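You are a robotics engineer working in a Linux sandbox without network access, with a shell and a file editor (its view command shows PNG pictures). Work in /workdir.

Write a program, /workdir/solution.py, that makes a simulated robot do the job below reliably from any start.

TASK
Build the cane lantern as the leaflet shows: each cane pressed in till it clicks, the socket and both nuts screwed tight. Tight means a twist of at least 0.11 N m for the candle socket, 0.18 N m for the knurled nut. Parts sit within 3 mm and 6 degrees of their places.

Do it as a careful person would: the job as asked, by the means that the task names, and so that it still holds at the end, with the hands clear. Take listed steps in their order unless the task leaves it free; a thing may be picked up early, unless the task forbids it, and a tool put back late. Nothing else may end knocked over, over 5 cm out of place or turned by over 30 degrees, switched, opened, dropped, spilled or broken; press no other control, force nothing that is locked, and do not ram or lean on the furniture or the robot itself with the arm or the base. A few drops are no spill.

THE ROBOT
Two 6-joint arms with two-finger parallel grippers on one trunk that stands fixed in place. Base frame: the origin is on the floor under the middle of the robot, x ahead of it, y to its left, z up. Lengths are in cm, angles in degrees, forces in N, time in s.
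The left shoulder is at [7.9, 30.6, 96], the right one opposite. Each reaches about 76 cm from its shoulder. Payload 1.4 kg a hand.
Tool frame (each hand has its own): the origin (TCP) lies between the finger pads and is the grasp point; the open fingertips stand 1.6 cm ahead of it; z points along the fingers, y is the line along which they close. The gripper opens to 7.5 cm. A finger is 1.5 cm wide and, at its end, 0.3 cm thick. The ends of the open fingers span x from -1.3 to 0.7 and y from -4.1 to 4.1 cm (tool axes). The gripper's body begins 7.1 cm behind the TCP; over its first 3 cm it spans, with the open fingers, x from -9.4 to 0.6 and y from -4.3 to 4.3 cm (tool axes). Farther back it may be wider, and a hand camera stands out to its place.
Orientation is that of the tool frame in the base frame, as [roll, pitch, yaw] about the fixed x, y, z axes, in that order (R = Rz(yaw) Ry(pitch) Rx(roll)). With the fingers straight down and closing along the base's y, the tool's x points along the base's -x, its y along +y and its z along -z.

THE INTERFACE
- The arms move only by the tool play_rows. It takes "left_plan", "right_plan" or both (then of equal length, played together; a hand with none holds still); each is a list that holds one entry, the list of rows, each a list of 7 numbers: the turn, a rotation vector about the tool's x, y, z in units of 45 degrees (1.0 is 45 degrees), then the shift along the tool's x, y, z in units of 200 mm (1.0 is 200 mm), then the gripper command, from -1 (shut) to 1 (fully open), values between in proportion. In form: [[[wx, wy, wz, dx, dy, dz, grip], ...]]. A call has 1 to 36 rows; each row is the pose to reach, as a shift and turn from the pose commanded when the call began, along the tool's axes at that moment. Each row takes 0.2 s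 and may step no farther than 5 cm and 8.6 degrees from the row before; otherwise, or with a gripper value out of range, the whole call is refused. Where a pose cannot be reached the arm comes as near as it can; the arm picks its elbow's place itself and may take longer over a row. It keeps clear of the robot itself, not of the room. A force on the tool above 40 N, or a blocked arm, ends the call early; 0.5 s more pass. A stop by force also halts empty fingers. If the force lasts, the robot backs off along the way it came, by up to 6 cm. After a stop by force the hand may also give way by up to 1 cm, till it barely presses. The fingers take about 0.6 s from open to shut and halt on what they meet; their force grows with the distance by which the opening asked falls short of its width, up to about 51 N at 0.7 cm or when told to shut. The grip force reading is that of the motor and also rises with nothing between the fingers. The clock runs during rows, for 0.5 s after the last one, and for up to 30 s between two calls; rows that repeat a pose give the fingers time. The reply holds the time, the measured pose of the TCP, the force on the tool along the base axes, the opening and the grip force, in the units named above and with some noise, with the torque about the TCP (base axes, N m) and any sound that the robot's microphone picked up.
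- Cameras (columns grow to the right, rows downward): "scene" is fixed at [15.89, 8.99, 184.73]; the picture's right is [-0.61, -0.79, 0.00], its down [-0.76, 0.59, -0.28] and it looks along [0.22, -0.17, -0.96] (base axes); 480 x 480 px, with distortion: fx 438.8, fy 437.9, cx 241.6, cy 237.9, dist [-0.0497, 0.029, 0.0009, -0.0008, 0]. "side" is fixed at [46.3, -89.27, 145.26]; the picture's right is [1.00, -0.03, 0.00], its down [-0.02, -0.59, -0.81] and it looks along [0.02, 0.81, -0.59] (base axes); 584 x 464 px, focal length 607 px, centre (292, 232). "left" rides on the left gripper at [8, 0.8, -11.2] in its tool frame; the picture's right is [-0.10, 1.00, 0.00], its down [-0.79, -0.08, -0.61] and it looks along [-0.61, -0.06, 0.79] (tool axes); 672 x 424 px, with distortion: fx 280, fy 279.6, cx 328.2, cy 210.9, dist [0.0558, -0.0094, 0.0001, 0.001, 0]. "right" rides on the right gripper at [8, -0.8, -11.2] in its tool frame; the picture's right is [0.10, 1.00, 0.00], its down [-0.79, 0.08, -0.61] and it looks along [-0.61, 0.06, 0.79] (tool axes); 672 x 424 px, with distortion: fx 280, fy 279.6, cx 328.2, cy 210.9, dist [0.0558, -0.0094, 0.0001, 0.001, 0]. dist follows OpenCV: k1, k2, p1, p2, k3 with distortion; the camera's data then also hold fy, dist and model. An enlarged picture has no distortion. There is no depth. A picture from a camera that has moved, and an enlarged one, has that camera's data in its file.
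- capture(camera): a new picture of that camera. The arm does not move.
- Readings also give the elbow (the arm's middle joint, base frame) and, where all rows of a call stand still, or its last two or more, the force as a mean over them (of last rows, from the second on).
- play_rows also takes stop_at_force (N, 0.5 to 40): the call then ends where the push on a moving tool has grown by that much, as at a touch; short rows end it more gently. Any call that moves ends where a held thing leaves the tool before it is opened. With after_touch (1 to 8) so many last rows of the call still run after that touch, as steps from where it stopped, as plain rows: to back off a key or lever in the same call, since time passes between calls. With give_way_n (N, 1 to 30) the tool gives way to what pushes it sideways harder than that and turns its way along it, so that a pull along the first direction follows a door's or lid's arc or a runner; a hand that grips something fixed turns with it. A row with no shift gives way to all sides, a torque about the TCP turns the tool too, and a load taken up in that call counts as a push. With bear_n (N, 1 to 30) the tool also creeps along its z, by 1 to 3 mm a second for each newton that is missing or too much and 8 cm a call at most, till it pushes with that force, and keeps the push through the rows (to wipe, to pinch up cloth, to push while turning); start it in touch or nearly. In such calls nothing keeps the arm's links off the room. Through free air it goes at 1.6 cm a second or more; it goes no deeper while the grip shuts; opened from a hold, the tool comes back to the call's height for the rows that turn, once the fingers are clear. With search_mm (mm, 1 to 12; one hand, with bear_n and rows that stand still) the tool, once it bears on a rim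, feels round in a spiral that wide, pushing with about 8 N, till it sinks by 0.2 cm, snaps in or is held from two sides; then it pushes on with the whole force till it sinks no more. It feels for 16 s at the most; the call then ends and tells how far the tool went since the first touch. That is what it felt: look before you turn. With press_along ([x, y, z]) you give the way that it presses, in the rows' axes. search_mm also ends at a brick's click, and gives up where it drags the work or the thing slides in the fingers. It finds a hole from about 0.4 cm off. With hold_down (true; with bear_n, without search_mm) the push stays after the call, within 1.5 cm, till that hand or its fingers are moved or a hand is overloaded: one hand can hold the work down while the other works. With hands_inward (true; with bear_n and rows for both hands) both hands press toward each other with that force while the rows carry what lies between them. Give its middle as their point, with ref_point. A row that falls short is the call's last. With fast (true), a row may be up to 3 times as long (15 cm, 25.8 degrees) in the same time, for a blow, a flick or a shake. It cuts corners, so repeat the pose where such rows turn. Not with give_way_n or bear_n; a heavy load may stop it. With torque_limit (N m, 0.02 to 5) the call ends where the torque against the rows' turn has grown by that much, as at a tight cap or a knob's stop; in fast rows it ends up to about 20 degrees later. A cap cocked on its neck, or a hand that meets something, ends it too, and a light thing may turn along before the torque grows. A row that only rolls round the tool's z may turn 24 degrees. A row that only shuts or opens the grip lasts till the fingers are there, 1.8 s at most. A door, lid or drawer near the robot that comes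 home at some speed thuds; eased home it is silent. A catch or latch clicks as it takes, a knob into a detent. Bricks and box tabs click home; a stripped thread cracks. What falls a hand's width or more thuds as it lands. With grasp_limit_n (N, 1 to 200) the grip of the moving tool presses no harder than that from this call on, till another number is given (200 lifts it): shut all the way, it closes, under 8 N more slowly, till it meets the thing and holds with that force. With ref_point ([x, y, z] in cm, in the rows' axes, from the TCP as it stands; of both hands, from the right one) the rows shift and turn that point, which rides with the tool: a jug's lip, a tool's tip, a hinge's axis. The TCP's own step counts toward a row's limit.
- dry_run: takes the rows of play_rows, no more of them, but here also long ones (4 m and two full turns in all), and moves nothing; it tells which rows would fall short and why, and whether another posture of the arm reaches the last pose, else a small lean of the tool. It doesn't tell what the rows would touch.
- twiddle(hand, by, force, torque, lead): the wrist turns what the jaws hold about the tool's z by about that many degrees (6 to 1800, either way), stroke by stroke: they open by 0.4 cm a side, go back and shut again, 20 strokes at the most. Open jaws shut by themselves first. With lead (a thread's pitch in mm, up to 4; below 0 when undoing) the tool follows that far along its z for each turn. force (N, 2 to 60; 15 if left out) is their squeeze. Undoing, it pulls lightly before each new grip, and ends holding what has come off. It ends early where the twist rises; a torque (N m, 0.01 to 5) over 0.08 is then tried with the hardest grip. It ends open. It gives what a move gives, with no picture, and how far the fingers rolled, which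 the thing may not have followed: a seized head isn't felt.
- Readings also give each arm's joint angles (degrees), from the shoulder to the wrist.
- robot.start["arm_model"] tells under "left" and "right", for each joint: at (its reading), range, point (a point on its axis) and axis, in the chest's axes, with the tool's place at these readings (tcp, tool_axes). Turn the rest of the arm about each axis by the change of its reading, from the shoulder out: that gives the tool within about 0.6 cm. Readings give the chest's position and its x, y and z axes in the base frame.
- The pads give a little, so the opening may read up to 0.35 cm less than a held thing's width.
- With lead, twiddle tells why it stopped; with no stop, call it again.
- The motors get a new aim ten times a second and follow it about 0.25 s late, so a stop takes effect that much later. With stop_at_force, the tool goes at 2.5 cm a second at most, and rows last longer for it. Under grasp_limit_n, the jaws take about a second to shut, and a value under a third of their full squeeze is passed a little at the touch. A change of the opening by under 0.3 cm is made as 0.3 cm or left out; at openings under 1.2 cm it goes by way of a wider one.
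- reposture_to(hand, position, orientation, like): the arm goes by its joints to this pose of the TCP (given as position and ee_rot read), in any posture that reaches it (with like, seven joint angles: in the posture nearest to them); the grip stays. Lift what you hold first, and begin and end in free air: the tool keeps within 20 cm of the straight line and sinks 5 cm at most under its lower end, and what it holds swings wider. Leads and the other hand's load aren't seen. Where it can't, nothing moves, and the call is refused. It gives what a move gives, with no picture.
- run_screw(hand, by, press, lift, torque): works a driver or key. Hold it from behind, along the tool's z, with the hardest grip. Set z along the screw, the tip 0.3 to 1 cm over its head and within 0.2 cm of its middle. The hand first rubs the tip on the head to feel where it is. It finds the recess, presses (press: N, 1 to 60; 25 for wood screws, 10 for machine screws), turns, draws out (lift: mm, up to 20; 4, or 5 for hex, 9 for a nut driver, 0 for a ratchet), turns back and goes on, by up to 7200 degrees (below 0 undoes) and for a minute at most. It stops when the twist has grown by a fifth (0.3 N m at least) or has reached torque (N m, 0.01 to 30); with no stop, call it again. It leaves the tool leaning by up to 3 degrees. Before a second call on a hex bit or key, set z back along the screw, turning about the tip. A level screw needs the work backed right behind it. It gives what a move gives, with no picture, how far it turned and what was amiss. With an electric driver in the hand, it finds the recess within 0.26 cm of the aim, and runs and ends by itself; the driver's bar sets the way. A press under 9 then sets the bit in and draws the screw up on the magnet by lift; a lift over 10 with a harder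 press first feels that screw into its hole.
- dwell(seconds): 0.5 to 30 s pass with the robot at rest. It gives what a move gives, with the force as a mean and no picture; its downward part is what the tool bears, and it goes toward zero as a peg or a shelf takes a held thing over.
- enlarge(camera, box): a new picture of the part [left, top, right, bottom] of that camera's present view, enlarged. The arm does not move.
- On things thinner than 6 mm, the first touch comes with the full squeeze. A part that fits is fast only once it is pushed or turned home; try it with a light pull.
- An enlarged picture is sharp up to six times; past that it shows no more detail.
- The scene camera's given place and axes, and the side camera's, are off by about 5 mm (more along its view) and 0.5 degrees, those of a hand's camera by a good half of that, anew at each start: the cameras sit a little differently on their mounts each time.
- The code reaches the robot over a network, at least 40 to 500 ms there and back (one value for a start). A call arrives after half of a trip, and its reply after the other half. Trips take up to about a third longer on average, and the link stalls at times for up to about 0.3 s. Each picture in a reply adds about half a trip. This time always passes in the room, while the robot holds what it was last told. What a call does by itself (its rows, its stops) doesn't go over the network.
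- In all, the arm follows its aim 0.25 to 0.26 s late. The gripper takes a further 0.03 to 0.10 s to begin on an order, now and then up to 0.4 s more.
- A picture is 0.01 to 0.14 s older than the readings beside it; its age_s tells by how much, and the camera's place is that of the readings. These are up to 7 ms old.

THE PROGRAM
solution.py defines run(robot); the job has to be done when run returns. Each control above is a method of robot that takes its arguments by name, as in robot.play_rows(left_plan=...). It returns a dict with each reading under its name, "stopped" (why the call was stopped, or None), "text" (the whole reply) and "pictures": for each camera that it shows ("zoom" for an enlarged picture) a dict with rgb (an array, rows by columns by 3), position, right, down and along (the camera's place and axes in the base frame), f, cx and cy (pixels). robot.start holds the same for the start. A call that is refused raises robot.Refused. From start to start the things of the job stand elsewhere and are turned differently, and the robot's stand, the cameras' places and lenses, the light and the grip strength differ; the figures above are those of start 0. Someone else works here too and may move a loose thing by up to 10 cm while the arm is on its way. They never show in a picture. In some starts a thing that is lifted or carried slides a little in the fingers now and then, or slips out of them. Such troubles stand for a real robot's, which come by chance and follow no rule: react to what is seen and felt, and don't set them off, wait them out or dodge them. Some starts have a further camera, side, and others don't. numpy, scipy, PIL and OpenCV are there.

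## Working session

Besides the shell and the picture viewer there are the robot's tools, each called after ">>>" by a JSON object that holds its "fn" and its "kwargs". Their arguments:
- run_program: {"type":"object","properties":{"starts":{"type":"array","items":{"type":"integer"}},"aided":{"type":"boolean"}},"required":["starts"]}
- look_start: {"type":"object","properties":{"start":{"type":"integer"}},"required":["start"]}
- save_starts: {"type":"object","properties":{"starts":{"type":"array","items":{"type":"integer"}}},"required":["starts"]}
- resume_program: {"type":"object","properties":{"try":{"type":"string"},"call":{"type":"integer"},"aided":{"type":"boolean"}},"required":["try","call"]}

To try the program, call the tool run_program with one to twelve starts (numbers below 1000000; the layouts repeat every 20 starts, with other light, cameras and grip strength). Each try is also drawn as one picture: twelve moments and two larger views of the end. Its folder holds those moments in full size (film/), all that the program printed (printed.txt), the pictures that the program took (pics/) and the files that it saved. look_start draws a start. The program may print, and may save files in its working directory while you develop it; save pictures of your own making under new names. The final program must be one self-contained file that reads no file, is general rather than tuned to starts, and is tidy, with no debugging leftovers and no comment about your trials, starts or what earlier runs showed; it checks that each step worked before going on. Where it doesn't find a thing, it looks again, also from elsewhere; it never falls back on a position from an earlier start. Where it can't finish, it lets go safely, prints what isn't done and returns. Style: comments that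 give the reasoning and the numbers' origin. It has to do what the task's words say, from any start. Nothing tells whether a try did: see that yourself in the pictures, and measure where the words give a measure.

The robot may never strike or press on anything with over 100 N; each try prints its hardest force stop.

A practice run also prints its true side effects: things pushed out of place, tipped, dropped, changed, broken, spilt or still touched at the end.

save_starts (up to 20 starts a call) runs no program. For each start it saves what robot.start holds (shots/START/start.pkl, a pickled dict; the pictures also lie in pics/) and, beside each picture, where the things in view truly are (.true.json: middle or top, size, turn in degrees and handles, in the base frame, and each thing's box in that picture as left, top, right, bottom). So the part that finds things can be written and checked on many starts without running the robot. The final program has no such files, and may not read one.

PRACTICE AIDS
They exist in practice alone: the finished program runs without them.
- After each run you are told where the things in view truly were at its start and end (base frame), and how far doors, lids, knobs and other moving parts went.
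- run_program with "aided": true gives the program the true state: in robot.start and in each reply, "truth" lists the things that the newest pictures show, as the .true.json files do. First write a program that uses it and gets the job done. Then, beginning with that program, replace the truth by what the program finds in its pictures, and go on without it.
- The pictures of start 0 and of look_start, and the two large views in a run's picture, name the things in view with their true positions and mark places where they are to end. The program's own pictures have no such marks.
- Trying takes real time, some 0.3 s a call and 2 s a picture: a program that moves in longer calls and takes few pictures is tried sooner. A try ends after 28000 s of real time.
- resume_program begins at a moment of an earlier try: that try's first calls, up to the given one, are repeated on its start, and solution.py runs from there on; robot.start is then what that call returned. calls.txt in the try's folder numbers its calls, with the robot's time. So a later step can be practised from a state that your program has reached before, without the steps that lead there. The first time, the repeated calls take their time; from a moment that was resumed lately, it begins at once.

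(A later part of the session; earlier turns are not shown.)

```bash
cd /workdir; cat src/h_*.py
```

```text
# ---------------------------------------------------------------- choosing how to hold a part

LEANS = (0, 10, 20, 30, 38, 45, 50, 53, 55, 57, 60, 66, 72)  # leaning forward reaches farther, but sees and steers less well
Plan = namedtuple('Plan', 'cost arm take put angle')  # take and put are poses of the hand; angle is a stroke from put


class Planner:
    """Weighs the ways in which a hand can get at a part: by reach, room and a free line of sight."""

    def __init__(self, bench):
        self.bench = bench

    def cost(self, arm, hand, opening, barrels, rise, spare):
        """What it costs to have the hand at this pose and to come and go by way of the pose rise above it, with
        some reach to spare."""
        pinch = carried(hand, PINCH)
        roll = wrapped(heading_of(hand) - bearing(pinch - arm.shoulder))
        if abs(roll) > 112:
            return np.inf
        slack = arm.slack(hand)
        farthest = nudged(hand, np.r_[rise * UP + spare * toward(bearing(pinch - arm.shoulder)), 0, 0, 0])
        if slack < 0 or arm.slack(farthest) < 0:
            return np.inf
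        points = np.vstack([hand_points(opening), hand_points(round(opening - 1.3, 1))])
        bulk = carried(hand, points)
        beside = barrels[flat_distance(barrels[:, :3], pinch) > barrels[:, 2]]
        around = beside[beside[:, 4] > bulk[:, 2].min()]
        way = [hand] + self.bench.climb(arm, raised(hand, rise), self.bench.headroom(), points)[:-1]
        room = min(min(clearance(carried(T, points), around) for T in way), bulk[points[:, 2] < -5, 2].min() - self.bench.table)
        if room < 0.2:
            return np.inf
        eye = carried(raised(hand, rise), arm.seat[:3, 3])
        below = pinch - np.linspace(0, min(pinch[2] - self.bench.table - 0.5, 6), 5)[:, None] * UP
        sight = hidden(eye, below, around) + hidden(eye, beyond(eye, below, self.bench.table), beside)
        return (max(0, 18 - slack) / 9) ** 2 + abs(roll) / 75 + 2 * max(0, 1.3 - room) ** 2 + sight

    def ways(self, arm, name, pose, hold, rise):
        """The costs and hand poses of one hold on a part at pose, for each turn at which the part looks the same."""
        grasp = grasp_of(name)
        here = name in self.bench.poses and flat_distance(self.bench.poses[name][:3, 3], pose[:3, 3]) < 0.1
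        barrels = self.bench.barrels([] if here else [name], near=pose[:3, 3])
        hands = [pose @ upright(0, yaw) @ hold for yaw in np.arange(0, 359, grasp.period or 7.5)]
        swing = bearing(pose[:3, 3] - arm.shoulder)
        hands.sort(key=lambda hand: wrapped(heading_of(hand) - swing))
        spare = 0 if here else 1  # feeling about for a seat takes the hand that much farther out
        return [(self.cost(arm, hand, grasp.opening, barrels, rise, spare), hand) for hand in hands]

    def best_way(self, *how):
        return *min(self.ways(*how), key=lambda way: way[0]), 0

    def stroke(self, worth, *how):
        """The best arc for screwing, clockwise from above: its cost, the hand at its start, and its angle.  An
        arc of `worth` degrees costs 1 for being no longer."""
        ways, best = self.ways(*how), (np.inf, None, 0)
        for first, last in product(range(len(ways)), repeat=2):
            if 5 <= first - last <= 18:
                angle = 7.5 * (first - last)
                cost = max(way[0] for way in ways[last:first + 1]) + worth / angle
                best = min(best, (cost, ways[first][1], angle), key=lambda arc: arc[0])
        return best

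    @staticmethod
    def holds(name, lean):
        """Hand poses in the part's frame, a little higher if the camera would otherwise come down on the table."""
        grasp = grasp_of(name)
        holds = [pinching(grasp.pinch + grasp.tip * UP, heading, lean) for heading in grasp.headings]
        return [raised(T, np.clip(0.3 - carried(T, hand_points(grasp.opening))[:, 2].min(), 0, 0.45)) for T in holds]

    def plan(self, name, start, end, leans=LEANS[:6], arms=None, worth=0):
        """The cheapest way to bring a part from one pose to another, or None.  It has to stay upright, so the
        hand leans alike at both.  With no start, only the end counts; with worth, a stroke follows there."""
        best, rise = Plan(np.inf, None, None, None, 0), rise_over(name)
        for lean, arm in product(leans, arms or self.bench.arms):
            for hold in self.holds(name, lean) if lean_cost(lean) < best.cost else ():
                take = (0, None) if start is None else self.best_way(arm, name, start, hold, rise)
                if take[0] + lean_cost(lean) < best.cost:
                    put = self.stroke(worth, arm, name, end, hold, rise) if worth else self.best_way(arm, name, end, hold, rise)
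                    best = min(best, Plan(take[0] + put[0] + lean_cost(lean), arm, take[1], *put[1:]), key=lambda p: p.cost)
        return best if best.arm else None

    def free_places(self, radius, without, gap):
        """Places on the table where a thing of this radius has a gap to all else."""
        top = self.bench.top_view
        inside = (top.distance_to(~top.top | ~top.likely) > radius + 1.5) & (np.abs(top.grid[..., 1]) < 50)
        places = top.along_ray(top.grid[::4, ::4][inside[::4, ::4]], 0) - self.bench.scene_error
        places[:, 2] = self.bench.table
        barrels = self.bench.barrels(without)
        return places[(flat_distance(places[:, None], barrels[:, :3]) - barrels[:, 2]).min(1) > radius + gap]


def lean_cost(lean):
    return (lean / 22) ** 2


def rise_over(name):
    """How far above its grip the hand has to be for the fingertips to clear the part."""
    return SHAPES[kind_of(name)].height - grasp_of(name).tip + 2


# ---------------------------------------------------------------- taking and putting

class Hands:
    """The motions that all steps are made of.  A hand pose that is planned on a thing goes along with it."""

    def __init__(self, bench):
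        self.bench = bench

    def approach(self, arm, name, marker, hand):
        """Hover over a part, look at the thing that marks its place, and come down with the fingers open."""
        bench, grasp, rise = self.bench, grasp_of(name), rise_over(name)
        planned = levelled(bench.poses[marker], bench.table)
        bench.travel(arm, raised(hand, rise), grasp.opening)
        bench.glance(arm, marker, 1.5)
        moved = bench.poses[marker] @ inv(planned) @ hand
        if flat_distance(moved[:3, 3], hand[:3, 3]) > 1.5:
            raise Setback('the %s has shifted, so its grasp is planned anew' % marker)
        hand = frame(moved[:3, 3], rot((heading_of(moved) - heading_of(hand)) * UP) @ hand[:3, :3]) @ frame([0, -arm.middle, 0])
        arm.move(raised(hand, rise), speed=3)
        arm.name = name
        for height in [h for h in (2.0, 1.0, 0.4) if h < rise]:
            arm.steer(raised(hand, height))
        arm.settle(hand, 0.2, 0.25)
        if grasp.tip == 0:  # so low a part is only caught with the fingertips on the table
            self.feel_down(arm, hand, 0, -1.2)
            arm.steer(arm.pose, learn=False)

    @staticmethod
    def has_hold(arm):
        return -0.5 < arm.width - grasp_of(arm.name).width < 0.3

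    def close_on(self, arm, pose):
        """Shut the fingers on a part at pose.  They draw it into their middle plane."""
        arm.grip(0, grasp_of(arm.name).force)
        if not self.has_hold(arm):
            raise Lost(arm.name)
        arm.origin, arm.held = (arm.pose, pose), inv(arm.pose) @ pose
        arm.held[1, 3] += arm.middle - self.pinch_in_hand(arm)[1]

    @staticmethod
    def pinch_in_hand(arm):
        grasp = grasp_of(arm.name)
        pinches = [carried(arm.held @ upright(0, yaw), grasp.pinch + grasp.tip * UP) for yaw in np.arange(0, 359, grasp.period or 360)]
        return min(pinches, key=lambda point: np.linalg.norm(point - PINCH))

    @staticmethod
    def lift(arm, shape, height):
        arm.load, arm.weight = shape, grasp_of(arm.name).weight
        arm.move(*arm.way_up(arm.pose, height), speed=4)

    def look_in_hand(self, arm):
        """Measure how the load sits in the fingers, with a wider search if it seems to have slid.  Only the part
        of its outline that has bare table behind it is trusted."""
        guess, about = arm.pose @ arm.held, arm.pose @ frame(PINCH)
        view = arm.look(carried(guess, arm.load.hull(1.5)))
        shape = arm.load + self.bench.screens_round(levelled(guess, guess[2, 3]), material=arm.load.barrels[0][5])
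        fit, wide = Fit(view, shape, guess, IN_HAND, 0.5, about), Fit(view, shape, guess, SLID, 1.5, about)
        if wide.support > max(fit.support + 0.1, 0.7):
            fit = wide
        if fit.support > 0.55:
            arm.held = inv(arm.pose) @ fit.pose
        if fit.support > 0.7 and not grasp_of(arm.name).period:
            arm.middle += 0.5 * (self.pinch_in_hand(arm)[1] - arm.middle)
        return fit.support

    @staticmethod
    def holding_at(arm, hand, place):
        """The pose nearest to hand that has the load stand at place, or at a turn of it that looks the same."""
        load, period = inv(place) @ hand @ arm.held, grasp_of(arm.name).period
        yaw = bearing((rot(np.degrees(np.cross(load[:3, 2], UP))) @ load[:3, :3])[:, 0])
        return place @ upright(0, yaw - wrapped(yaw, period) if period else yaw) @ inv(arm.held)

    def let_go(self, arm):
        arm.grip(grasp_of(arm.name).opening)
        name, arm.name, arm.load = arm.name, None, None
        arm.move(*arm.way_up(arm.pose, rise_over(name)), speed=5)

    def set_down(self, arm, hand, place):
        """Stand the load on the table, which may be half a centimetre from where it is thought to be."""
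        name, shape, goal = arm.name, arm.load, self.holding_at(arm, hand, place)
        self.bench.travel(arm, raised(goal, 1.8))
        self.look_in_hand(arm)
        goal = self.holding_at(arm, hand, place)
        arm.steer(raised(goal, 1.0))
        self.feel_down(arm, goal, 0.9, -1.0)
        arm.weight = 0.0
        arm.steer(raised(arm.pose, -0.1), learn=False)
        self.bench.poses[name], self.bench.shapes[name] = levelled(arm.pose @ arm.held, self.bench.table), shape
        self.let_go(arm)

    @staticmethod
    def height_over(arm, goal):
        return carried(arm.pose, arm.tip[:3, 3])[2] - carried(goal, arm.tip[:3, 3])[2]

    def feel_down(self, arm, goal, start, end):
        """Sink from start to end above goal, or till the tool no longer follows.  Returns the height reached."""
        for height in np.linspace(start, end, int(np.ceil((start - end) / 0.35)) + 1)[1:]:
            arm.steer(raised(goal, height), learn=False)
            if self.height_over(arm, goal) > height + 0.3:
                break
        return self.height_over(arm, goal)

    def aim(self, arm, marker, hand, seat):
        """The hand's pose for the load in its seat.  The camera rides with the load, so the arm's errors cancel out."""
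        self.bench.glance(arm, marker, 1.0)
        return self.holding_at(arm, hand, self.bench.poses[marker] @ frame(seat))

    def come_over(self, arm, marker, above):
        """Carry the load to a pose over its seat.  A cane goes in between its neighbours if it can, not over them."""
        bench = self.bench
        outside = nudged(above, np.r_[3.9 * toward(bearing((above @ arm.held - bench.poses[marker])[:3, 3])) + UP, 0, 0, 0])
        way = np.vstack([carried(T, arm.bulk()) for T in arm.line(outside, above, 4)])
        if kind_of(arm.name) == 'cane' and arm.slack(outside) > 3 and clearance(way, bench.barrels(near=above[:3, 3])) > 1:
            bench.travel(arm, outside)
            arm.move(above, speed=5)
        else:
            bench.travel(arm, above)

    def line_up(self, arm, marker, hand, seat, mouth, hover):
        """Bring the load to just over the mouth of its seat, with a look before and after the last descent."""
        self.come_over(arm, marker, raised(self.holding_at(arm, hand, self.bench.poses[marker] @ frame(seat)), hover))
        goal = self.aim(arm, marker, hand, seat)
        for height in [hover - 0.4] + ([mouth + 1.3] if hover > mouth + 2 else []) + [mouth + 0.8]:
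            arm.steer(raised(goal, height))
        return self.aim(arm, marker, hand, seat)

    def sink(self, arm, goal, start, rest):
        """Go down from start above goal, with a light push if the load stops short of rest.  Returns its height."""
        arm.settle(raised(goal, start))
        height = self.feel_down(arm, goal, start, -0.3)
        for force in (3, 5, 5, 5):
            if height < rest + 0.1:
                break
            arm.press(raised(goal, height - 0.1), force)
            before, height = height, self.height_over(arm, goal)
            if force == 5 and before - height < 0.1:
                break
        return height

    def sound_mouth(self, arm, goal, mouth):
        """Set the load down beside its seat's middle, on the mouth, to learn its true height in the hand.

        The picture tells its direction from the camera well, so it is corrected along that line.
        """
        beside = nudged(goal, np.r_[0.7 * toward(heading_of(goal) + 90), 0, 0, 0])
        arm.settle(raised(beside, mouth + 0.6), 0.15)
        arm.press(raised(beside, self.feel_down(arm, beside, mouth + 0.6, mouth - 0.8) - 0.1), 3)
        error, sight = self.height_over(arm, goal) - mouth, arm.held[:3, 3] - arm.seat[:3, 3]
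        arm.steer(raised(beside, mouth + error + 1.2), learn=False)
        arm.held = nudged(arm.held, np.r_[error * sight / -(goal[2, :3] @ sight), 0, 0, 0])

    @staticmethod
    def likeliest(fitting, misses):
        """Where a seat is most likely to lie (ahead, aside) from where the pictures put it, given the landings
        that missed it.  Pictures err most along the line of sight, and a thread takes only within a millimetre."""
        offsets = np.array(list(product(np.arange(-0.5, 0.7, 0.02), np.arange(-0.36, 0.37, 0.02))))
        odds = np.exp(-0.5 * np.sum(((offsets - [fitting.ahead, 0]) / [0.13, 0.09]) ** 2, 1))
        for miss in misses:
            odds *= 1 - 0.85 * np.exp(-(flat_distance(offsets, miss) / 0.09) ** 2)
        return offsets[np.argmax(odds)]

    def lower_into(self, arm, marker, hand, seat, fitting, hover):
        """Start the load in its seat, feeling about for it in small hops.  Returns the hand's pose for the load
        right home."""
        bench, depth, arm.heard = self.bench, fitting.mouth - fitting.rest, ''
        for _ in range(3):
            above = raised(self.holding_at(arm, hand, bench.poses[marker] @ frame(seat)), hover)
            bench.travel(arm, bench.stand_off(arm, above, marker))
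            self.look_in_hand(arm)
            bench.glance(arm, marker, 2.5)
            aim = self.line_up(arm, marker, hand, seat, fitting.mouth, hover)
            if depth < 0.5:  # too shallow to tell in from out by the pictures' heights
                self.sound_mouth(arm, aim, fitting.mouth)
                aim = self.holding_at(arm, hand, bench.poses[marker] @ frame(seat))
            axes, misses, drift = toward(heading_of(aim) + np.array([0, 90])), [], np.zeros(2)
            for _ in range(10):
                offset = self.likeliest(fitting, misses)
                goal = nudged(aim, np.r_[(offset - drift) @ axes, 0, 0, 0])
                if misses or depth < 0.5:
                    arm.steer(raised(goal, fitting.mouth + 0.7), learn=False)
                height = self.sink(arm, goal, fitting.mouth + 0.35, fitting.rest)
                if height < fitting.rest + min(0.5, depth / 2):
                    return nudged(aim, np.r_[offset @ axes, 0, 0, 0])
                misses.append(axes @ gap_to(aim @ arm.tip, arm.pose @ arm.tip)[:3])
                drift += 0.4 * (misses[-1] - offset)  # the last push tends to carry the load the same way each time
                arm.steer(raised(goal, fitting.mouth + 1.2), learn=False)
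            arm.move(raised(goal, hover), speed=3)
        raise Setback('the %s would not go in' % arm.name)

    @staticmethod
    def snap_in(arm, goal):
        """Press a cane home.  Its click comes at 13 to 18 N."""
        for force in (9, 13, 16, 19, 23, 28):
            if 'snap' not in arm.heard:
                arm.press(goal, force)
        arm.steer(goal, learn=False)
        return 'snap' in arm.heard

    @staticmethod
    def turn(arm, hand, first, last, press=0.0, **options):
        """Swing the hand clockwise, from first to last degrees past this pose, about the upright axis between its
        pads, and press down along it.  Returns whether the pads have kept to that axis; they stray by up to 0.45."""
        axis = frame(carried(hand, PINCH + [0, arm.middle, 0]))
        angles = np.linspace(first, last, int(np.ceil(abs(last - first) / 7.6)) + 1)
        rows = [arm.sprung(arm.as_read(axis @ upright(0, -angle) @ inv(axis) @ hand), -press * UP, PINCH) for angle in angles]
        played = arm.play(arm.line(arm.command, rows[0], 4) + rows[1:] + rows[-1:], **options)
        return (played or arm.met_twist) and flat_distance(carried(arm.pose, PINCH), axis[:3, 3]) < 0.65

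    def screw(self, arm, hand, angle, piece, idle):
        """One stroke, in pieces so that the lantern is not swung far once the part is down.  True if it is down.

        idle collects the twists read in free turns: they are the wrist's own friction.
        """
        for first in np.arange(0, angle, piece):
            if not self.turn(arm, hand, first, min(first + piece, angle), press=7, torque_limit=0.15):
                break
            if arm.met_twist or arm.twist > np.median(idle) + 0.1:
                return True
            idle.append(arm.twist)
        return False

    def pull_tight(self, arm, hand, twist):
        """Inch on till the twist read has reached the one given.  Returns the most that it reached.

        The foot alone would turn along at about 0.16 N m; pressed down with 12 N it holds three times that.
        """
        most = 0.0
        for first in np.arange(0, 37.5, 1.25):
            if most > twist or not self.turn(arm, hand, first, first + 1.25, press=12):
                break
            most = max(most, arm.twist)
        return most
```

```bash
cd /workdir; cat src/i_*.py; cat mk.sh; cat dev_hooks.py; cat x15.py x11.py
```

```text
# ---------------------------------------------------------------- the job

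THREAD_PITCH = 0.125
HALVES = (range(1, 7), range(8, 14))  # the stations on either side of the line through the posts


class Builder:
    """The leaflet's steps.  Each can be begun again after a setback."""

    def __init__(self, robot):
        self.arms = [Arm(robot, side) for side in ('right', 'left')]
        self.bench = Bench(robot, self.arms)
        self.planner, self.hands = Planner(self.bench), Hands(self.bench)
        self.fitted = {}  # the parts on the lantern, with their seats in its frame
        self.racked = {arm.side: list(range(6)) for arm in self.arms}
        self.halves = None
        self.astray = set()  # parts that may have fallen over
        self.misses = 0  # how often the fingers have closed on nothing for the present cane
        self.thread_left = {}  # how far each screwed part is reckoned to stand above its seat

    # Keeping the books

    def loose(self):
        return [name for name in LOOSE if name not in self.fitted]

    def note_fitted(self, name, seat):
        self.fitted[name] = seat
        shape = BARE_FOOT
        for station in HOLES:
            if 'cane %d' % station not in self.fitted:
                shape += FOOT_HOLE.at(STATIONS[station])
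        for part, place in self.fitted.items():
            added = SHAPES[kind_of(part)].at(place)
            shape += added.as_screen() if kind_of(part) in ('socket', 'candle', 'glass', 'nut') else added
        self.bench.shapes['foot'] = shape

    def seat_of(self, name, station=None):
        return FITTINGS[kind_of(name)].seat * UP + (0 if station is None else STATIONS[station])

    def on_lantern(self, seat):
        return levelled(self.bench.poses['foot'], self.bench.table) @ frame(seat)

    # Making room

    def strain(self, places, yaw):
        """How hard the arms would have to stretch for a lantern at each of these places.

        With the fingers nearly upright they reach about 46 cm for screwing and 50 cm for pressing; within 36 cm
        of the trunk they have little room.
        """
        stations = places[:, None] + carried(upright(0, yaw), STATIONS)
        right, left = (flat_distance(stations, arm.shoulder) for arm in self.arms)
        centre = np.min([flat_distance(places, arm.shoulder) for arm in self.arms], 0)
        posts = np.minimum(right, left)[:, list(POSTS)].max(1)
        canes = np.min([np.maximum(right[:, a].max(1), left[:, b].max(1)) for a, b in (HALVES, HALVES[::-1])], 0)
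        cramped = 36 - flat_distance(places, np.zeros(3))
        return sum((excess.clip(0) / 3.5) ** 2 for excess in (centre - 45, posts - 46, canes - 50, cramped))

    def in_the_way(self, places):
        """For each loose part, whether it stands too near a lantern at each of these places."""
        return {name: flat_distance(places, self.bench.poses[name][:3, 3]) < PLATE_RADIUS + SHAPES[kind_of(name)].radius + 2
                for name in self.loose()}

    def place_foot(self):
        """Stand the foot where both arms can work on it, clearing as few things away as may be."""
        bench = self.bench
        bench.look_out('foot')
        start = levelled(bench.poses['foot'], bench.table)
        places = self.planner.free_places(PLATE_RADIUS, ['foot'] + self.loose(), 5)
        crowd = sum(self.in_the_way(places).values())
        sites = [(cost, upright(place, yaw)) for yaw in range(0, 180, 15)
                 for cost, place in zip(self.strain(places, yaw) + 1.2 * crowd + 0.8, places) if cost < 8]
        sites.sort(key=lambda site: site[0])
        staying = self.strain(start[None, :3, 3], bearing(start[:3, 0]))[0]
        for cost, site in sites[:60]:
            if cost > staying:
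                return
            blockers = [name for name, near in self.in_the_way(site[:3, 3]).items() if near]
            with bench.leaving_out(blockers):
                if not self.plan_foot(site):
                    continue
            if not all(self.shift(name, site) for name in blockers):
                continue
            bench.look_out('foot')
            plan = self.plan_foot(site)
            if plan:
                self.take('foot', plan)
                return self.hands.set_down(plan.arm, plan.put, site)
        raise Setback('there is no place for the foot')

    def plan_foot(self, site):
        return self.planner.plan('foot', levelled(self.bench.poses['foot'], self.bench.table), site)

    def shift(self, name, site, taker=None):
        """Move a loose part to a free place clear of the lantern's site, and handy for the arm that is to take it.
        False if there is no way."""
        self.bench.look_out(name)
        seen = levelled(self.bench.poses[name], self.bench.table)
        inward = toward(bearing(self.bench.nearest_arm(seen[:3, 3]).shoulder - seen[:3, 3]))
        for nearer in (0, 0.6, 1.2):  # at full stretch, a thing may prove that much nearer than it looks from afar
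            start = self.bench.poses[name] = frame(seen[:3, 3] + nearer * inward, seen[:3, :3])
            ideal, options = self.planner.plan(name, None, start, LEANS), []
            for place in self.parking_places(name, start, site, taker) if ideal else ():
                plan = self.planner.plan(name, start, place, LEANS, [ideal.arm])
                options += [(plan, place)] if plan else []
                if plan and plan.cost < ideal.cost + 1.5:
                    break
            if options:
                plan, place = min(options, key=lambda option: option[0].cost)
                self.take(name, plan)
                self.hands.set_down(plan.arm, plan.put, place)
                return True
        return False

    def parking_places(self, name, start, site, taker):
        radius = SHAPES[kind_of(name)].radius
        places = self.planner.free_places(radius, [name], 3)
        places = places[flat_distance(places, site[:3, 3]) > PLATE_RADIUS + radius + 4]
        barrels = np.vstack([self.bench.barrels([name]), [*site[:2, 3], PLATE_RADIUS, 0, 0]])
        gap = (flat_distance(places[:, None], barrels[:, :3]) - barrels[:, 2]).min(1) - radius
        mover = self.bench.nearest_arm(start[:3, 3])
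        far = flat_distance(start[:3, 3], mover.shoulder)
        handy = max(40, far - 24)  # a hand that leans far forward cannot come close
        cost = (np.abs(flat_distance(places, mover.shoulder) - handy) - 5).clip(0) / 3 + (7 - gap).clip(0) / 2
        cost += flat_distance(places, start[:3, 3]) / 20 + (31 - flat_distance(places, np.zeros(3))).clip(0)
        passed_on = cost + (flat_distance(places, (taker or mover).shoulder) - 43).clip(0) / 2
        return [frame(place, start[:3, :3]) for each in (passed_on, cost) for place in places[np.argsort(each)[:24:2]]]

    # Taking a part and fitting it

    def take(self, name, plan):
        bench = self.bench
        self.hands.approach(plan.arm, name, name, plan.take)
        self.hands.close_on(plan.arm, bench.poses[name])
        del bench.poses[name]
        self.hands.lift(plan.arm, bench.shapes[name], 2.5)

    def fetch(self, name, seat):
        """Take a loose part in a hold that suits its seat.  If that is much more awkward than the seat itself
        demands, the part is first moved to a better place, by the other arm if need be."""
        bench, planner, worth = self.bench, self.planner, 100 if FITTINGS[kind_of(name)].twist else 0
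        for patience in (1.3, 1.7, np.inf) if worth else (2.2, 2.6, np.inf):
            bench.look_out(name)
            start, end = levelled(bench.poses[name], bench.table), self.on_lantern(seat)
            ideals = [ideal for arm in self.arms if (ideal := planner.plan(name, None, end, arms=[arm], worth=worth))]
            if not ideals:
                break
            ideal = min(ideals, key=lambda plan: plan.cost + (plan.arm is not bench.nearest_arm(start[:3, 3])))
            plan = planner.plan(name, start, end, worth=worth)
            if plan and plan.cost < ideal.cost + patience:
                self.take(name, plan)
                return plan
            if patience < np.inf:
                self.shift(name, bench.poses['foot'], ideal.arm)
        raise Setback('the %s cannot be brought to its place' % name)

    def hover_over(self, name, seat):
        """The height over its seat at which a part clears all that stands under it."""
        radius, lantern = SHAPES[kind_of(name)].radius, self.bench.shapes['foot']
        tops = [b[4] for b in lantern.barrels + lantern.screens if flat_distance(seat, b[:3]) < radius + b[2]]
        return max(FITTINGS[kind_of(name)].mouth, max(tops) - seat[2]) + 1.5

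    def fit(self, name, station=None):
        """Put a part in its place.  One that is screwed gets its first turn before it is let go."""
        seat, fitting, hands = self.seat_of(name, station), FITTINGS[kind_of(name)], self.hands
        plan = self.fetch(name, seat)
        arm = plan.arm
        goal = hands.lower_into(arm, 'foot', plan.put, seat, fitting, self.hover_over(name, seat))
        resting = raised(goal, hands.height_over(arm, goal))
        self.note_placed(arm, seat)
        if fitting.twist:
            self.thread_left[name] = fitting.rest - THREAD_PITCH * plan.angle / 360
            hands.screw(arm, resting, plan.angle, 67.5, [0.05])
            resting = arm.pose
        arm.steer(resting, learn=False)
        hands.let_go(arm)

    def note_placed(self, arm, seat):
        if not self.hands.has_hold(arm):
            raise Lost(arm.name)
        self.note_fitted(arm.name, seat)

    def fit_nut(self, name):
        """Nuts and posts are paired from right to left, so that neither nut has to cross over."""
        taken = [seat[0] for part, seat in self.fitted.items() if kind_of(part) == 'nut']
        posts = sorted((k for k in POSTS if STATIONS[k, 0] not in taken), key=lambda k: self.on_lantern(STATIONS[k])[1, 3])
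        nuts = sorted((part for part in self.loose() if kind_of(part) == 'nut'), key=lambda part: self.bench.poses[part][1, 3])
        self.fit(name, posts[nuts.index(name)])

    def fit_cane(self, side):
        """Press the nearest cane of an arm's rack into the farthest free hole of its half, so that none of
        them stands in the camera's way."""
        bench, hands, rack = self.bench, self.hands, side + ' rack'
        arm = next(arm for arm in self.arms if arm.side == side)
        self.halves = self.halves or self.share_out_holes()
        free = [k for k in self.halves[side] if 'cane %d' % k not in self.fitted]
        station = max(free, key=lambda k: flat_distance(self.on_lantern(STATIONS[k])[:3, 3], arm.shoulder))
        name, seat, rest = 'cane %d' % station, self.seat_of('cane', station), self.racked[side][1:]
        if name in bench.poses:
            plan = self.fetch(name, seat)
        elif self.misses % 2:  # a dropped cane that is neither on the table nor back in its rack may be in its hole
            plan = self.draw(arm, name, 'foot', seat, seat)
        else:
            plan = self.draw(arm, name, rack, RACK_PLACES[self.racked[side][0]], seat)
        bench.shapes[rack] = rack_with(rest)
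        goal = hands.lower_into(plan.arm, 'foot', plan.put, seat, FITTINGS['cane'], self.hover_over(name, seat))
        if not hands.snap_in(plan.arm, goal):
            raise Setback('a cane did not click')
        self.note_placed(plan.arm, seat)
        self.racked[side], self.misses = rest, 0
        hands.let_go(plan.arm)

    def draw(self, arm, name, marker, place, seat):
        """Pull a cane out of a hole, in a hold that suits its seat."""
        bench = self.bench
        plan = self.planner.plan(name, levelled(bench.poses[marker], bench.table) @ frame(place), self.on_lantern(seat), arms=[arm])
        if not plan:
            raise Setback('a cane is out of reach')
        self.hands.approach(arm, name, marker, plan.take)
        self.hands.close_on(arm, bench.poses[marker] @ frame(place))
        self.hands.lift(arm, CANE, RACK_TOP + 1)
        return plan

    def share_out_holes(self):
        def stretch(halves):
            return max(flat_distance(carried(self.bench.poses['foot'], STATIONS[half]), arm.shoulder).max()
                       for arm, half in zip(self.arms, halves))
        return dict(zip(('right', 'left'), min((HALVES, HALVES[::-1]), key=stretch)))

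    def tighten(self, name):
        """Screw a part down stroke by stroke.  Pressing on it keeps the foot from turning along."""
        bench, hands, seat = self.bench, self.hands, self.fitted[name]
        grasp, fitting = grasp_of(name), FITTINGS[kind_of(name)]
        plan = self.planner.plan(name, None, self.on_lantern(seat), worth=150)
        if not plan:
            raise Setback('the %s is out of reach' % name)
        arm, angle = plan.arm, plan.angle
        hand = raised(plan.put, 0.2)  # pressing sinks the fingertips that much, and rubbing on the ring would pass for twist
        hold = inv(self.on_lantern(seat)) @ hand @ frame([0, -arm.middle, 0])
        hands.approach(arm, name, 'foot', raised(hand, self.thread_left[name]))
        idle, down = [0.05], False
        for _ in range(int(3500 / angle)):
            arm.grip(0, 200 if down else 30)
            if not hands.has_hold(arm):
                raise Setback('the fingers missed the %s' % name)
            start = bench.poses['foot'] @ frame(seat) @ hold
            start = raised(start, hands.height_over(arm, start))
            if down:
                # The readings scatter by 0.04 N m, so the twist is taken well past the one asked.
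                down, twist = False, hands.pull_tight(arm, start, np.median(idle) + 1.3 * fitting.twist + 0.1)
                if twist - np.median(idle) > fitting.twist + 0.06:
                    arm.steer(arm.pose, learn=False)
                    return hands.let_go(arm)
            else:
                down = hands.screw(arm, start, angle, 67.5 if self.thread_left[name] > 0.2 else 22.5, idle)
            turned = wrapped(heading_of(start) - heading_of(arm.pose))
            self.thread_left[name] = max(0.0, self.thread_left[name] - THREAD_PITCH * turned / 360)
            arm.steer(arm.pose, learn=False)
            arm.grip(grasp.opening)
            bench.spot(arm, 'foot', 1.5)
            start = raised(bench.poses['foot'] @ frame(seat) @ hold, self.thread_left[name])
            hands.turn(arm, raised(start, 0.5), wrapped(heading_of(start) - heading_of(arm.pose)), 0)
            arm.settle(start, 0.2, 0.25)
        raise Setback('the %s does not get tight' % name)

    # Setbacks

    def put_back(self, arm):
        """Return the load to where it was taken."""
        (hand, pose), rack, places = arm.origin, arm.side + ' rack', RACK_PLACES[self.racked[arm.side][:1]]
        if np.any(flat_distance(carried(self.bench.poses[rack], places), pose[:3, 3]) < 1):
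            arm.steer(self.hands.lower_into(arm, rack, hand, places[0], INTO_RACK, INTO_RACK.mouth + 1.5), learn=False)
< truncated lines 275-320 >
...rt(flat_distance(places, start[:3, 3]))][::8]:
            for end in (upright(place, bearing(place - arm.shoulder)) for arm in self.arms):
                after = planner.plan(fallen, None, end, [45])
                plan = after and after.cost < lean_cost(45) + 1.5 and planner.plan(fallen, start, end)
                if plan:
                    self.take(fallen, plan)
                    self.hands.set_down(plan.arm, plan.put, end)
                    return bench.look_out(fallen)

    def recover(self, setback):
        """Get both hands empty and clear, and find again whatever is not where it was."""
        bench, lost = self.bench, setback.name if isinstance(setback, Lost) else 'nothing'
        self.empty_hands()
        self.note_astray(lost)
        self.misses += kind_of(lost) == 'cane' and lost not in bench.poses
        for side, places in self.racked.items():
            bench.shapes[side + ' rack'] = rack_with(places)
        for name in list(self.astray):
            if bench.seek(name) == FALLEN + name:
                self.stand_up(name)
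            self.astray.remove(name)
        large = [name for name in LARGE if name == lost or name not in bench.poses]
        if large or (lost in LOOSE and lost != 'glass') or any(name not in bench.poses for name in self.loose()):
            bench.survey(large + self.loose())
        if self.fitted or 'foot' in large:
            bench.look_out('foot')

    def attempt(self, step, recover):
        """Try a step up to seven times, whatever goes wrong.  Returns the last setback if it never worked."""
        setback = None
        for _ in range(7):
            try:
                if setback:
                    recover(setback)
                step()
                return None
            except Exception as trouble:
                setback = trouble
        return setback

    def prepare(self):
        self.bench.poses.clear()
        self.bench.survey(LARGE + LOOSE)
        self.bench.calibrate()

    def withdraw(self):
        self.empty_hands()
        for arm in self.arms:
            self.bench.park(arm)

    def steps(self):
        return [('finding the parts', self.prepare), ('standing the foot ready', self.place_foot),
                ('starting the socket', partial(self.fit, 'socket')),
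                ('tightening the socket', partial(self.tighten, 'socket')),
                ('the candle', partial(self.fit, 'candle')), ('the glass', partial(self.fit, 'glass')),
                *[('cane %d' % (k + 1), partial(self.fit_cane, 'right' if k < 6 else 'left')) for k in range(12)],
                ('the ring', partial(self.fit, 'ring')),
                ('starting nut 1', partial(self.fit_nut, 'nut 1')), ('tightening nut 1', partial(self.tighten, 'nut 1')),
                ('starting nut 2', partial(self.fit_nut, 'nut 2')), ('tightening nut 2', partial(self.tighten, 'nut 2'))]


def run(robot):
    builder = Builder(robot)
    steps = builder.steps()
    while steps and not (setback := builder.attempt(steps[0][1], builder.recover)):
        steps.pop(0)
    if builder.attempt(builder.withdraw, lambda _: None):
        print('The hands could not be drawn clear.')
    if steps:
        print('Stopped because %s.  Not done: %s.' % (setback, ', '.join(what for what, _ in steps)))
    else:
        print('The lantern is built.')
#!/bin/bash
# mk.sh [dev script]: build solution.py
cd /workdir; cat src/[a-z]_*.py > solution.py
[ -n "$1" ] && cat dev_hooks.py $1 >> solution.py
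python3 -c "import ast;ast.parse(open('solution.py').read())" && wc -l solution.py

# ======================================================= DEV HOOKS
import pickle,base64,time,sys,traceback
np.set_printoptions(precision=2,suppress=True,linewidth=200)
class D: n=0;pic=0;plays=[];t=0;truth=None;ck=0;save=True
def log(*a):
    with open('log.txt','a') as f: print('[%d %.0fs]'%(D.n,D.t),*a,file=f)
def fm(T): return '%s yaw %.1f tilt %.1f'%(T[:3,3],bearing(T[:3,0]),tilt_of(T))
class Spy:
    def __init__(s,r): s.r=r;s.start=r.start;s.Refused=r.Refused
    def __getattr__(s,k):
        def call(**kw):
            rep=getattr(s.r,k)(**kw);D.n+=1;D.t=rep.get('time',D.t);D.truth=rep.get('truth',D.truth)
            extra={a:b for a,b in rep.items() if not a.startswith(('left_','right_','chest')) and a not in('time','text','pictures','truth') and b is not None and 'joints allow' not in a and k not in('enlarge','capture')}
            if extra: log('  ',k,extra)
            return rep
        return call
def overlay(fit):
    im=fit.view.rgb[...,::-1].copy()
    for c in fit.view.fingers:
        p=fit.view.project(c);cv2.polylines(im,[np.int32(p[ConvexHull(p).vertices])],True,(255,128,0),1)
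    if hasattr(fit,'on_edge'):
      for p,o in zip(fit.pixels,fit.on_edge): cv2.circle(im,tuple(np.int32(p*16)),12,(0,255,0) if o else (0,0,255),-1,cv2.LINE_AA,4)
    return im
_fi=Fit.__init__
def _fit(s,view,shape,*a,**k):
    _fi(s,view,shape,*a,**k);D.pic+=1;nm='f%04d_%d.jpg'%(D.n,D.pic)
    log('   fit',nm,'r%.1f'%shape.radius,'sup %.2f n %d'%(s.support,s.count),'step',s.step)
    if D.save: cv2.imwrite(nm,overlay(s),[cv2.IMWRITE_JPEG_QUALITY,80])
Fit.__init__=_fit
_pl=Arm.play
def _play(s,commands,*a,**k):
    q0=s.q.copy();r=_pl(s,commands,*a,**k)
    D.plays.append((s.side,D.n,q0,[s.solve(c)[0] for c in commands[-4:]],s.solve(s.read)[0],s.q.copy(),k));return r
Arm.play=_play
def shot(robot,cam,pts,name):
    v=View(robot.start0['pictures'][cam]) if hasattr(robot,'start0') and 0 else D.cams.get(cam)
    if v is None: return
    p=robot.enlarge(camera=cam,box=v.box_round(pts))['pictures']['zoom'];cv2.imwrite('s%04d_%s.jpg'%(D.n,name),p['rgb'][...,::-1])
def checkpoint(obj,name):
    import io
    class P(pickle.Pickler):
        def persistent_id(s,o): return 'robot' if isinstance(o,Spy) else None
        def reducer_override(s,o):
            if type(o).__name__ in CLS and not isinstance(o,type): return (dict,(),None,None,iter([('__cls',type(o).__name__),('__d',{k:v for k,v in o.__dict__.items() if k not in('_tones','warm','green','light')})]))
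            return NotImplemented
    b=io.BytesIO();P(b).dump((obj,D.n,D.cams));import zlib;open('ck_%s.pkl'%name,'wb').write(zlib.compress(b.getvalue(),1));log('CHECKPOINT',name,'call',D.n)
CLS=('Bench','Arm','Shape','View','TopView','Builder','Grasp','Hold','Calibration','Hands','Planner')
def restore(robot,path):
    import io,zlib
    class U(pickle.Unpickler):
        def persistent_load(s,i): return robot
    memo={}
    def fix(o):
        if id(o) in memo: return memo[id(o)]
        if isinstance(o,dict) and '__cls' in o:
            c=globals()[o['__cls']];n=c.__new__(c);memo[id(o)]=n;n.__dict__.update({k:fix(v) for k,v in o['__d'].items()})
            if c is View:n._tones=None
            if c is Shape: n.__dict__.setdefault('block',None);n.__dict__.setdefault('laid',None)
            return n
        if isinstance(o,dict): return {k:fix(v) for k,v in o.items()}
        if isinstance(o,(list,tuple)): return type(o)(fix(v) for v in o)
        return o
    raw=U(io.BytesIO(zlib.decompress(open(path,'rb').read()))).load();obj,D.n,D.cams=fix(raw);return obj
def dev_run(body):
    def run(robot):
        spy=Spy(robot);D.cams={c:View(p) for c,p in robot.start.get('pictures',{}).items() if c in('scene','side')};D.truth=robot.start.get('truth')
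        try: body(spy)
        except Exception: log(traceback.format_exc())
        pickle.dump(D.plays,open('plays.pkl','wb'))
    return run
def tr(name):
    for t in D.truth or []:
        if t['name']==name: return {k:v for k,v in t.items() if k not in('name','box','size','foot_top_z')}
def sync(h,robot,n):
    D.n=n
    for a in h.arms: a.take_readings(robot.start);a.command=a.read.copy();a.opening=a.width;a.load=None
def ty(n): return (tr(n) or {}).get('yaw')

def _wrap(cls,name,before=None,after=None):
    f=getattr(cls,name);static=isinstance(cls.__dict__[name],staticmethod)
    def g(*a,**k):
        if before: log(name+'>',*before(*a,**k))
        r=f(*a,**k)
        if after: log('  '+name,*after(r,*a,**k))
        return r
    setattr(cls,name,staticmethod(g) if static else g)
TN={'foot':'lantern foot','ring':'lantern ring','socket':'candle socket','candle':'short candle','glass':'lantern glass','cane':'lantern cane','nut':'knurled nut'}
def tnear(name,p):
    c=[t for t in D.truth or [] if t['name']==TN.get(kind_of(name).replace(FALLEN,''),name)]
    if not c: return ''
    t=min(c,key=lambda t:flat_distance(t['centre'],p));return 'TRUE %s z%s yaw %s tilt %s'%(t['centre'][:2],t['foot_top_z'],t['yaw'],t['tilt'])
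def _miss(arm,goal): return gap_to(goal@arm.tip,arm.pose@arm.tip)
_wrap(Arm,'steer',after=lambda r,s,goal,**k:('z %.2f'%(goal@s.tip)[2,3],'miss',_miss(s,goal)))
_wrap(Arm,'press',after=lambda r,s,goal,F:(F,'z %.2f'%(goal@s.tip)[2,3],'miss',_miss(s,goal),'F',s.reply[s.side+'_contact_force']))
_wrap(Arm,'grip',after=lambda r,s,*a:(a,'width',s.width))
_wrap(Bench,'spot',after=lambda r,s,arm,name,*a:(name,fm(s.poses[name]),tnear(name,s.poses[name][:3,3])))
_wrap(Hands,'look_in_hand',after=lambda r,s,arm,*a:(arm.name,'sup %.2f'%r,fm(arm.pose@arm.held),'pinch',s.pinch_in_hand(arm),'mid %.2f'%arm.middle,tnear(arm.name,arm.pose[:3,3])))
_wrap(Hands,'approach',before=lambda s,arm,name,marker,hand:(arm.side,name,hand[:3,3],'heading %.0f lean %.0f'%(heading_of(hand),180-tilt_of(hand))))
_wrap(Hands,'lower_into',before=lambda s,arm,marker,hand,*a:(arm.side,arm.name,hand[:3,3],'heading %.0f lean %.0f'%(heading_of(hand),180-tilt_of(hand))),after=lambda r,s,arm,*a:('height %.2f'%s.height_over(arm,r),))
_wrap(Hands,'turn',after=lambda r,arm,hand,a,b,**k:('z %.2f'%carried(arm.pose,PINCH)[2],'%.0f-%.0f'%(a,b),k.get('press',''),'lag %.1f'%wrapped(heading_of(arm.pose)-heading_of(hand)+b),'off',carried(arm.pose,PINCH)-carried(hand,PINCH),'M %.2f'%arm.twist))
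def drive(robot,B,first=0,last=99):
    for i,(what,step) in enumerate(B.steps()):
        if first<=i<=last:
            log('=== STEP',i,what);D.save=i>0;r=B.attempt(step,B.recover)
            if r: log('GAVE UP',i,what,r);print('GAVE UP',i,what,r);B.attempt(B.withdraw,lambda _:None);return
            checkpoint(B,'%02d'%i)
    B.withdraw()
    log('ALL DONE');print('ALL DONE')
def resume(robot,run,step):
    B=restore(robot,glob.glob('/workdir/runs/%s*/ck_%02d.pkl'%(run,step))[0])
    B.__dict__.setdefault('astray',set());B.__dict__.setdefault('misses',0)
    for s in B.racked: B.bench.shapes[s+' rack']=rack_with(B.racked[s])
    for n in LOOSE: B.bench.shapes[n]=SHAPES[kind_of(n)]
    for n,s in list(B.fitted.items()): B.note_fitted(n,s)
    return B
import glob

def peek(arm,name):
    p=carried(arm.pose,PINCH);arm.look(p+np.array([[.3,.3,.3],[-.3,-.3,-.3],[.3,-.3,0],[-.3,.3,0]])*2)
    f=tr('lantern foot') or {};post=''
    if f: post=np.array(f['centre'][:2])+6.2*toward(np.array([0,180])+f['yaw'])[:,:2]
    log('   PEEK',tnear(name,p),'posts',str(post).replace('\n',''),'est',(arm.pose@arm.held)[:3,3] if arm.held is not None else '')

def things():
    return '; '.join('%s %s z%s y%s t%s'%(t['name'].split()[-1],t['centre'][:2],t['foot_top_z'][0],t['yaw'],t['tilt']) for t in D.truth or [] if 'cane' not in t['name'] or t['tilt']>5 or abs(t['foot_top_z'][0]-74.6)>.3)
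_wrap(Builder,'recover',before=lambda s,e:('SETBACK',repr(e),[(a.side,a.name,a.width,a.reply['stopped']) for a in s.arms],''.join(l.split(', in ')[1].split()[0]+'>' for l in traceback.format_tb(e.__traceback__) if ', in g' not in l)))
_wrap(Bench,'scene_views',after=lambda r,s:())
_rd=Bench.read_off
def _read_off(s,views,names,error,others=()):
    if s.top_view is not None and D.truth: s.robot.capture(camera='scene');log('  TRUTH',things())
    r=_rd(s,views,names,error,others);log('  found',{k:(round(float(T[0,3]),1),round(float(T[1,3]),1)) for k,T in r[1].items()});return r
Bench.read_off=_read_off
_wrap(Calibration,'discord',after=lambda r,s:('%.1f'%r,len(s.sightings)))
_wrap(Hands,'sink',after=lambda r,s,arm,*a:(arm.name,'%.2f'%r))
_sm=Hands.sound_mouth
def _sound(s,arm,*a):
    h=arm.held.copy();_sm(s,arm,*a);log('  sounded',arm.name,(arm.held-h)[:3,3])
Hands.sound_mouth=_sound
_lg=Hands.let_go
def _let_go(s,arm):
    name=arm.name;_lg(s,arm);b=s.bench
    if 'foot' in b.poses and flat_distance(arm.pose[:3,3],b.poses['foot'][:3,3])<9 and name!='foot':
        v=arm.look(carried(b.poses['foot'],FOOT.hull(1)));t=[x for x in D.truth or [] if flat_distance(x['centre'],arm.pose[:3,3])<12]
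        pickle.dump((name,cv2.imencode('.jpg',v.rgb,[1,95])[1],v.pose,v.f,v.centre,v.fingers,b.poses['foot'],t),open('after_%04d.pkl'%D.n,'wb'));log('  after',name,tnear(name,carried(arm.pose,PINCH)),tnear('foot',arm.pose[:3,3]))
Hands.let_go=_let_go

_wrap(Bench,'seek',after=lambda r,s,name:(name,'->',r))
_wrap(Bench,'stand_off',after=lambda r,s,arm,near,m:('shift',(r-near)[:3,3],'low %.1f'%(carried(r,arm.bulk())[:,2].min()-s.table)))
_wrap(Builder,'stand_up',before=lambda s,n:(n,),after=lambda r,s,n:(n,fm(s.bench.poses[n])))
_wrap(Builder,'lay_out',before=lambda s,n:(n,))
_mv=Arm.move
def _move(s,*g,**k):
    if s.load is not None and len(g)>1: log('   carry',s.name,'top %.1f'%(max(carried(T,s.bulk())[:,2].min() for T in g)-74),'to',g[-1][:2,3])
    return _mv(s,*g,**k)
Arm.move=_move
class F: plan=None;n=0
_rr=Arm.run_rows
def _run_rows(s,rows):
    if F.plan and s.load is not None and kind_of(s.name)==F.plan[0]:
        F.n+=1
        if F.n==F.plan[1]:
            k=max(1,int(len(rows)*F.plan[2]));F.plan=None;w=min(7.5,s.width+1.2)
            part=rows[:k+4];s.play(part,[0]*k+[w]*(len(part)-k));s.play([s.command]*3,[w]*3);s.opening=0 if kind_of(s.name)!='cane' or s.pose[2,3]>0 else w
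            log('INJECTED drop',s.name,(s.pose@s.held)[:3,3],s.reply.get('heard'))
            s.play(s.line(s.command,raised(s.command,4),8),[w]*len(s.line(s.command,raised(s.command,4),8)));s.grip(0)
            raise Setback('a move was cut short')
    return _rr(s,rows)
Arm.run_rows=_run_rows
@dev_run
def run(robot):
    B=Builder(robot);steps=B.steps();drive(robot,B,0,1)
    def glass():
        B.bench.look_out('glass');s=levelled(B.bench.poses['glass'],B.bench.table)
        if F.plan:
            arm=B.bench.nearest_arm(s[:3,3]);pl=B.planner.free_places(4,['glass'],6);pl=pl[(flat_distance(pl,s[:3,3])>14)&(pl[:,0]>42)]
            e=frame(pl[np.argmin(np.abs(flat_distance(pl,arm.shoulder)-40)+flat_distance(pl,s[:3,3])/3)],s[:3,:3]);plan=B.planner.plan('glass',s,e,LEANS)
            B.take('glass',plan);B.hands.set_down(plan.arm,plan.put,e)
    F.plan,F.n=('glass',2,0.55),0;log('=== GLASS',B.attempt(glass,B.recover));checkpoint(B,'05')
    for i,pl in enumerate([('cane',2,0.45),('cane',1,0.05),('cane',2,0.6),('cane',7,0.5),('cane',2,0.35),None,('cane',2,0.5),('cane',2,0.65)]):
        F.plan,F.n=pl,0;log('=== CANE',i,pl);r=B.attempt(steps[6+i][1],B.recover)
        if r: log('GAVE UP',r);break
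        checkpoint(B,'%02d'%(6+i))
    B.withdraw()
@dev_run
def run(robot):
    drive(robot,Builder(robot))
```

```bash
cd /workdir; sed -n 270,325p src/i_build.py; ls runs/038_start74 | head -20; ls runs/038_start74/pics | wc -l; grep -n "stand_up\|seek\|=== \|SETBACK" runs/038_start74/log.txt | cut -c1-200 | head -50
```

```text
    def put_back(self, arm):
        """Return the load to where it was taken."""
        (hand, pose), rack, places = arm.origin, arm.side + ' rack', RACK_PLACES[self.racked[arm.side][:1]]
        if np.any(flat_distance(carried(self.bench.poses[rack], places), pose[:3, 3]) < 1):
            arm.steer(self.hands.lower_into(arm, rack, hand, places[0], INTO_RACK, INTO_RACK.mouth + 1.5), learn=False)
            self.hands.let_go(arm)
        else:
            self.hands.set_down(arm, hand, levelled(pose, self.bench.table))

    def empty_hands(self):
        for arm in self.arms:
            if arm.load and arm.name not in self.fitted:
                arm.grip(arm.opening)
                if self.hands.has_hold(arm):
                    self.put_back(arm)
                else:
                    self.note_astray(arm.name)
            if arm.name:
                self.hands.let_go(arm)

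    def note_astray(self, name):
        if FALLEN + kind_of(name) in SHAPES:
            self.astray.add(name)

    def stand_up(self, name):
        """Take a fallen part with the fingers leaning forward by 45 degrees, and lean them back as far."""
        bench, planner, fallen = self.bench, self.planner, FALLEN + name
        if not planner.plan(fallen, None, levelled(bench.poses[fallen], bench.table), [45]):
            self.lay_out(fallen)
        start = levelled(bench.poses[fallen], bench.table)
        plan = planner.plan(fallen, None, start, [45])
        if not plan:
            raise Setback('the %s cannot be picked up' % fallen)
        arm, (shape, laid) = plan.arm, bench.shapes[fallen].laid
        hold = inv(laid) @ planner.holds(fallen, 45)[0]
        for place in self.parking_places(name, start, bench.poses['foot'], arm):
            cost, hand, _ = planner.best_way(arm, name, place, hold, rise_over(name))
            if cost < 4:
                self.take(fallen, plan._replace(take=plan.put))
                arm.move(*arm.way_up(arm.pose, 5), speed=6)
                arm.held = max((arm.held @ upright(0, yaw) @ laid for yaw in (0, 180)), key=lambda T: T[2, 3])
                arm.name, arm.load, arm.origin = name, shape, (hand, place)
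                return self.hands.set_down(arm, hand, place)
        raise Setback('there is no place to stand the %s' % name)

    def lay_out(self, fallen):
        """Move a fallen part to where a leaning hand can get at it."""
        bench, planner = self.bench, self.planner
        start = levelled(bench.poses[fallen], bench.table)
        places = planner.free_places(bench.shapes[fallen].radius, [fallen], 3)
        for place in places[np.argsort(flat_distance(places, start[:3, 3]))][::8]:
            for end in (upright(place, bearing(place - arm.shoulder)) for arm in self.arms):
                after = planner.plan(fallen, None, end, [45])
                plan = after and after.cost < lean_cost(45) + 1.5 and planner.plan(fallen, start, end)
                if plan:
                    self.take(fallen, plan)
calls.txt
ck_00.pkl
ck_01.pkl
ck_05.pkl
f0071_57.jpg
f0073_58.jpg
f0076_59.jpg
f0085_60.jpg
f0085_61.jpg
f0096_62.jpg
f0099_63.jpg
f0099_64.jpg
f0099_65.jpg
f0127_66.jpg
f0130_67.jpg
f0130_68.jpg
f0130_69.jpg
f0132_70.jpg
f0132_71.jpg
f0132_72.jpg
240
1:[0 0s] === STEP 0 finding the parts
62:[68 131s] === STEP 1 standing the foot ready
104:[111 225s] recover> SETBACK Setback('a move was cut short') [('right', 'glass', 0.0, None), ('left', None, 7.5, None)] attempt>set_down>travel>_move>move>_run_rows>
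120:[132 257s]   seek glass -> glass
123:[134 264s] === GLASS None
125:[134 264s] === CANE 0 ('cane', 2, 0.45)
139:[148 289s] recover> SETBACK Setback('a move was cut short') [('right', 'cane 13', 0.0, None), ('left', None, 7.5, None)] attempt>fit_cane>lower_into>travel>_move>move>_run_rows>
155:[167 316s]   seek cane 13 -> fallen-cane 13
156:[167 316s] stand_up> cane 13
178:[191 357s]   stand_up cane 13 [ 42.01 -29.23  73.98] yaw -101.7 tilt 0.0
223:[229 427s] recover> SETBACK Setback('a cane did not click') [('right', 'cane 13', 0.75, None), ('left', None, 7.5, None)] attempt>fit_cane>
280:[279 512s] recover> SETBACK Setback('a cane did not click') [('right', 'cane 13', 0.75, None), ('left', None, 7.5, None)] attempt>fit_cane>
336:[328 596s] recover> SETBACK Setback('a cane did not click') [('right', 'cane 13', 0.75, None), ('left', None, 7.5, None)] attempt>fit_cane>
393:[378 680s] recover> SETBACK Setback('a cane did not click') [('right', 'cane 13', 0.75, None), ('left', None, 7.5, None)] attempt>fit_cane>
448:[426 763s] recover> SETBACK Setback('a cane did not click') [('right', 'cane 13', 0.75, None), ('left', None, 7.5, None)] attempt>fit_cane>
```

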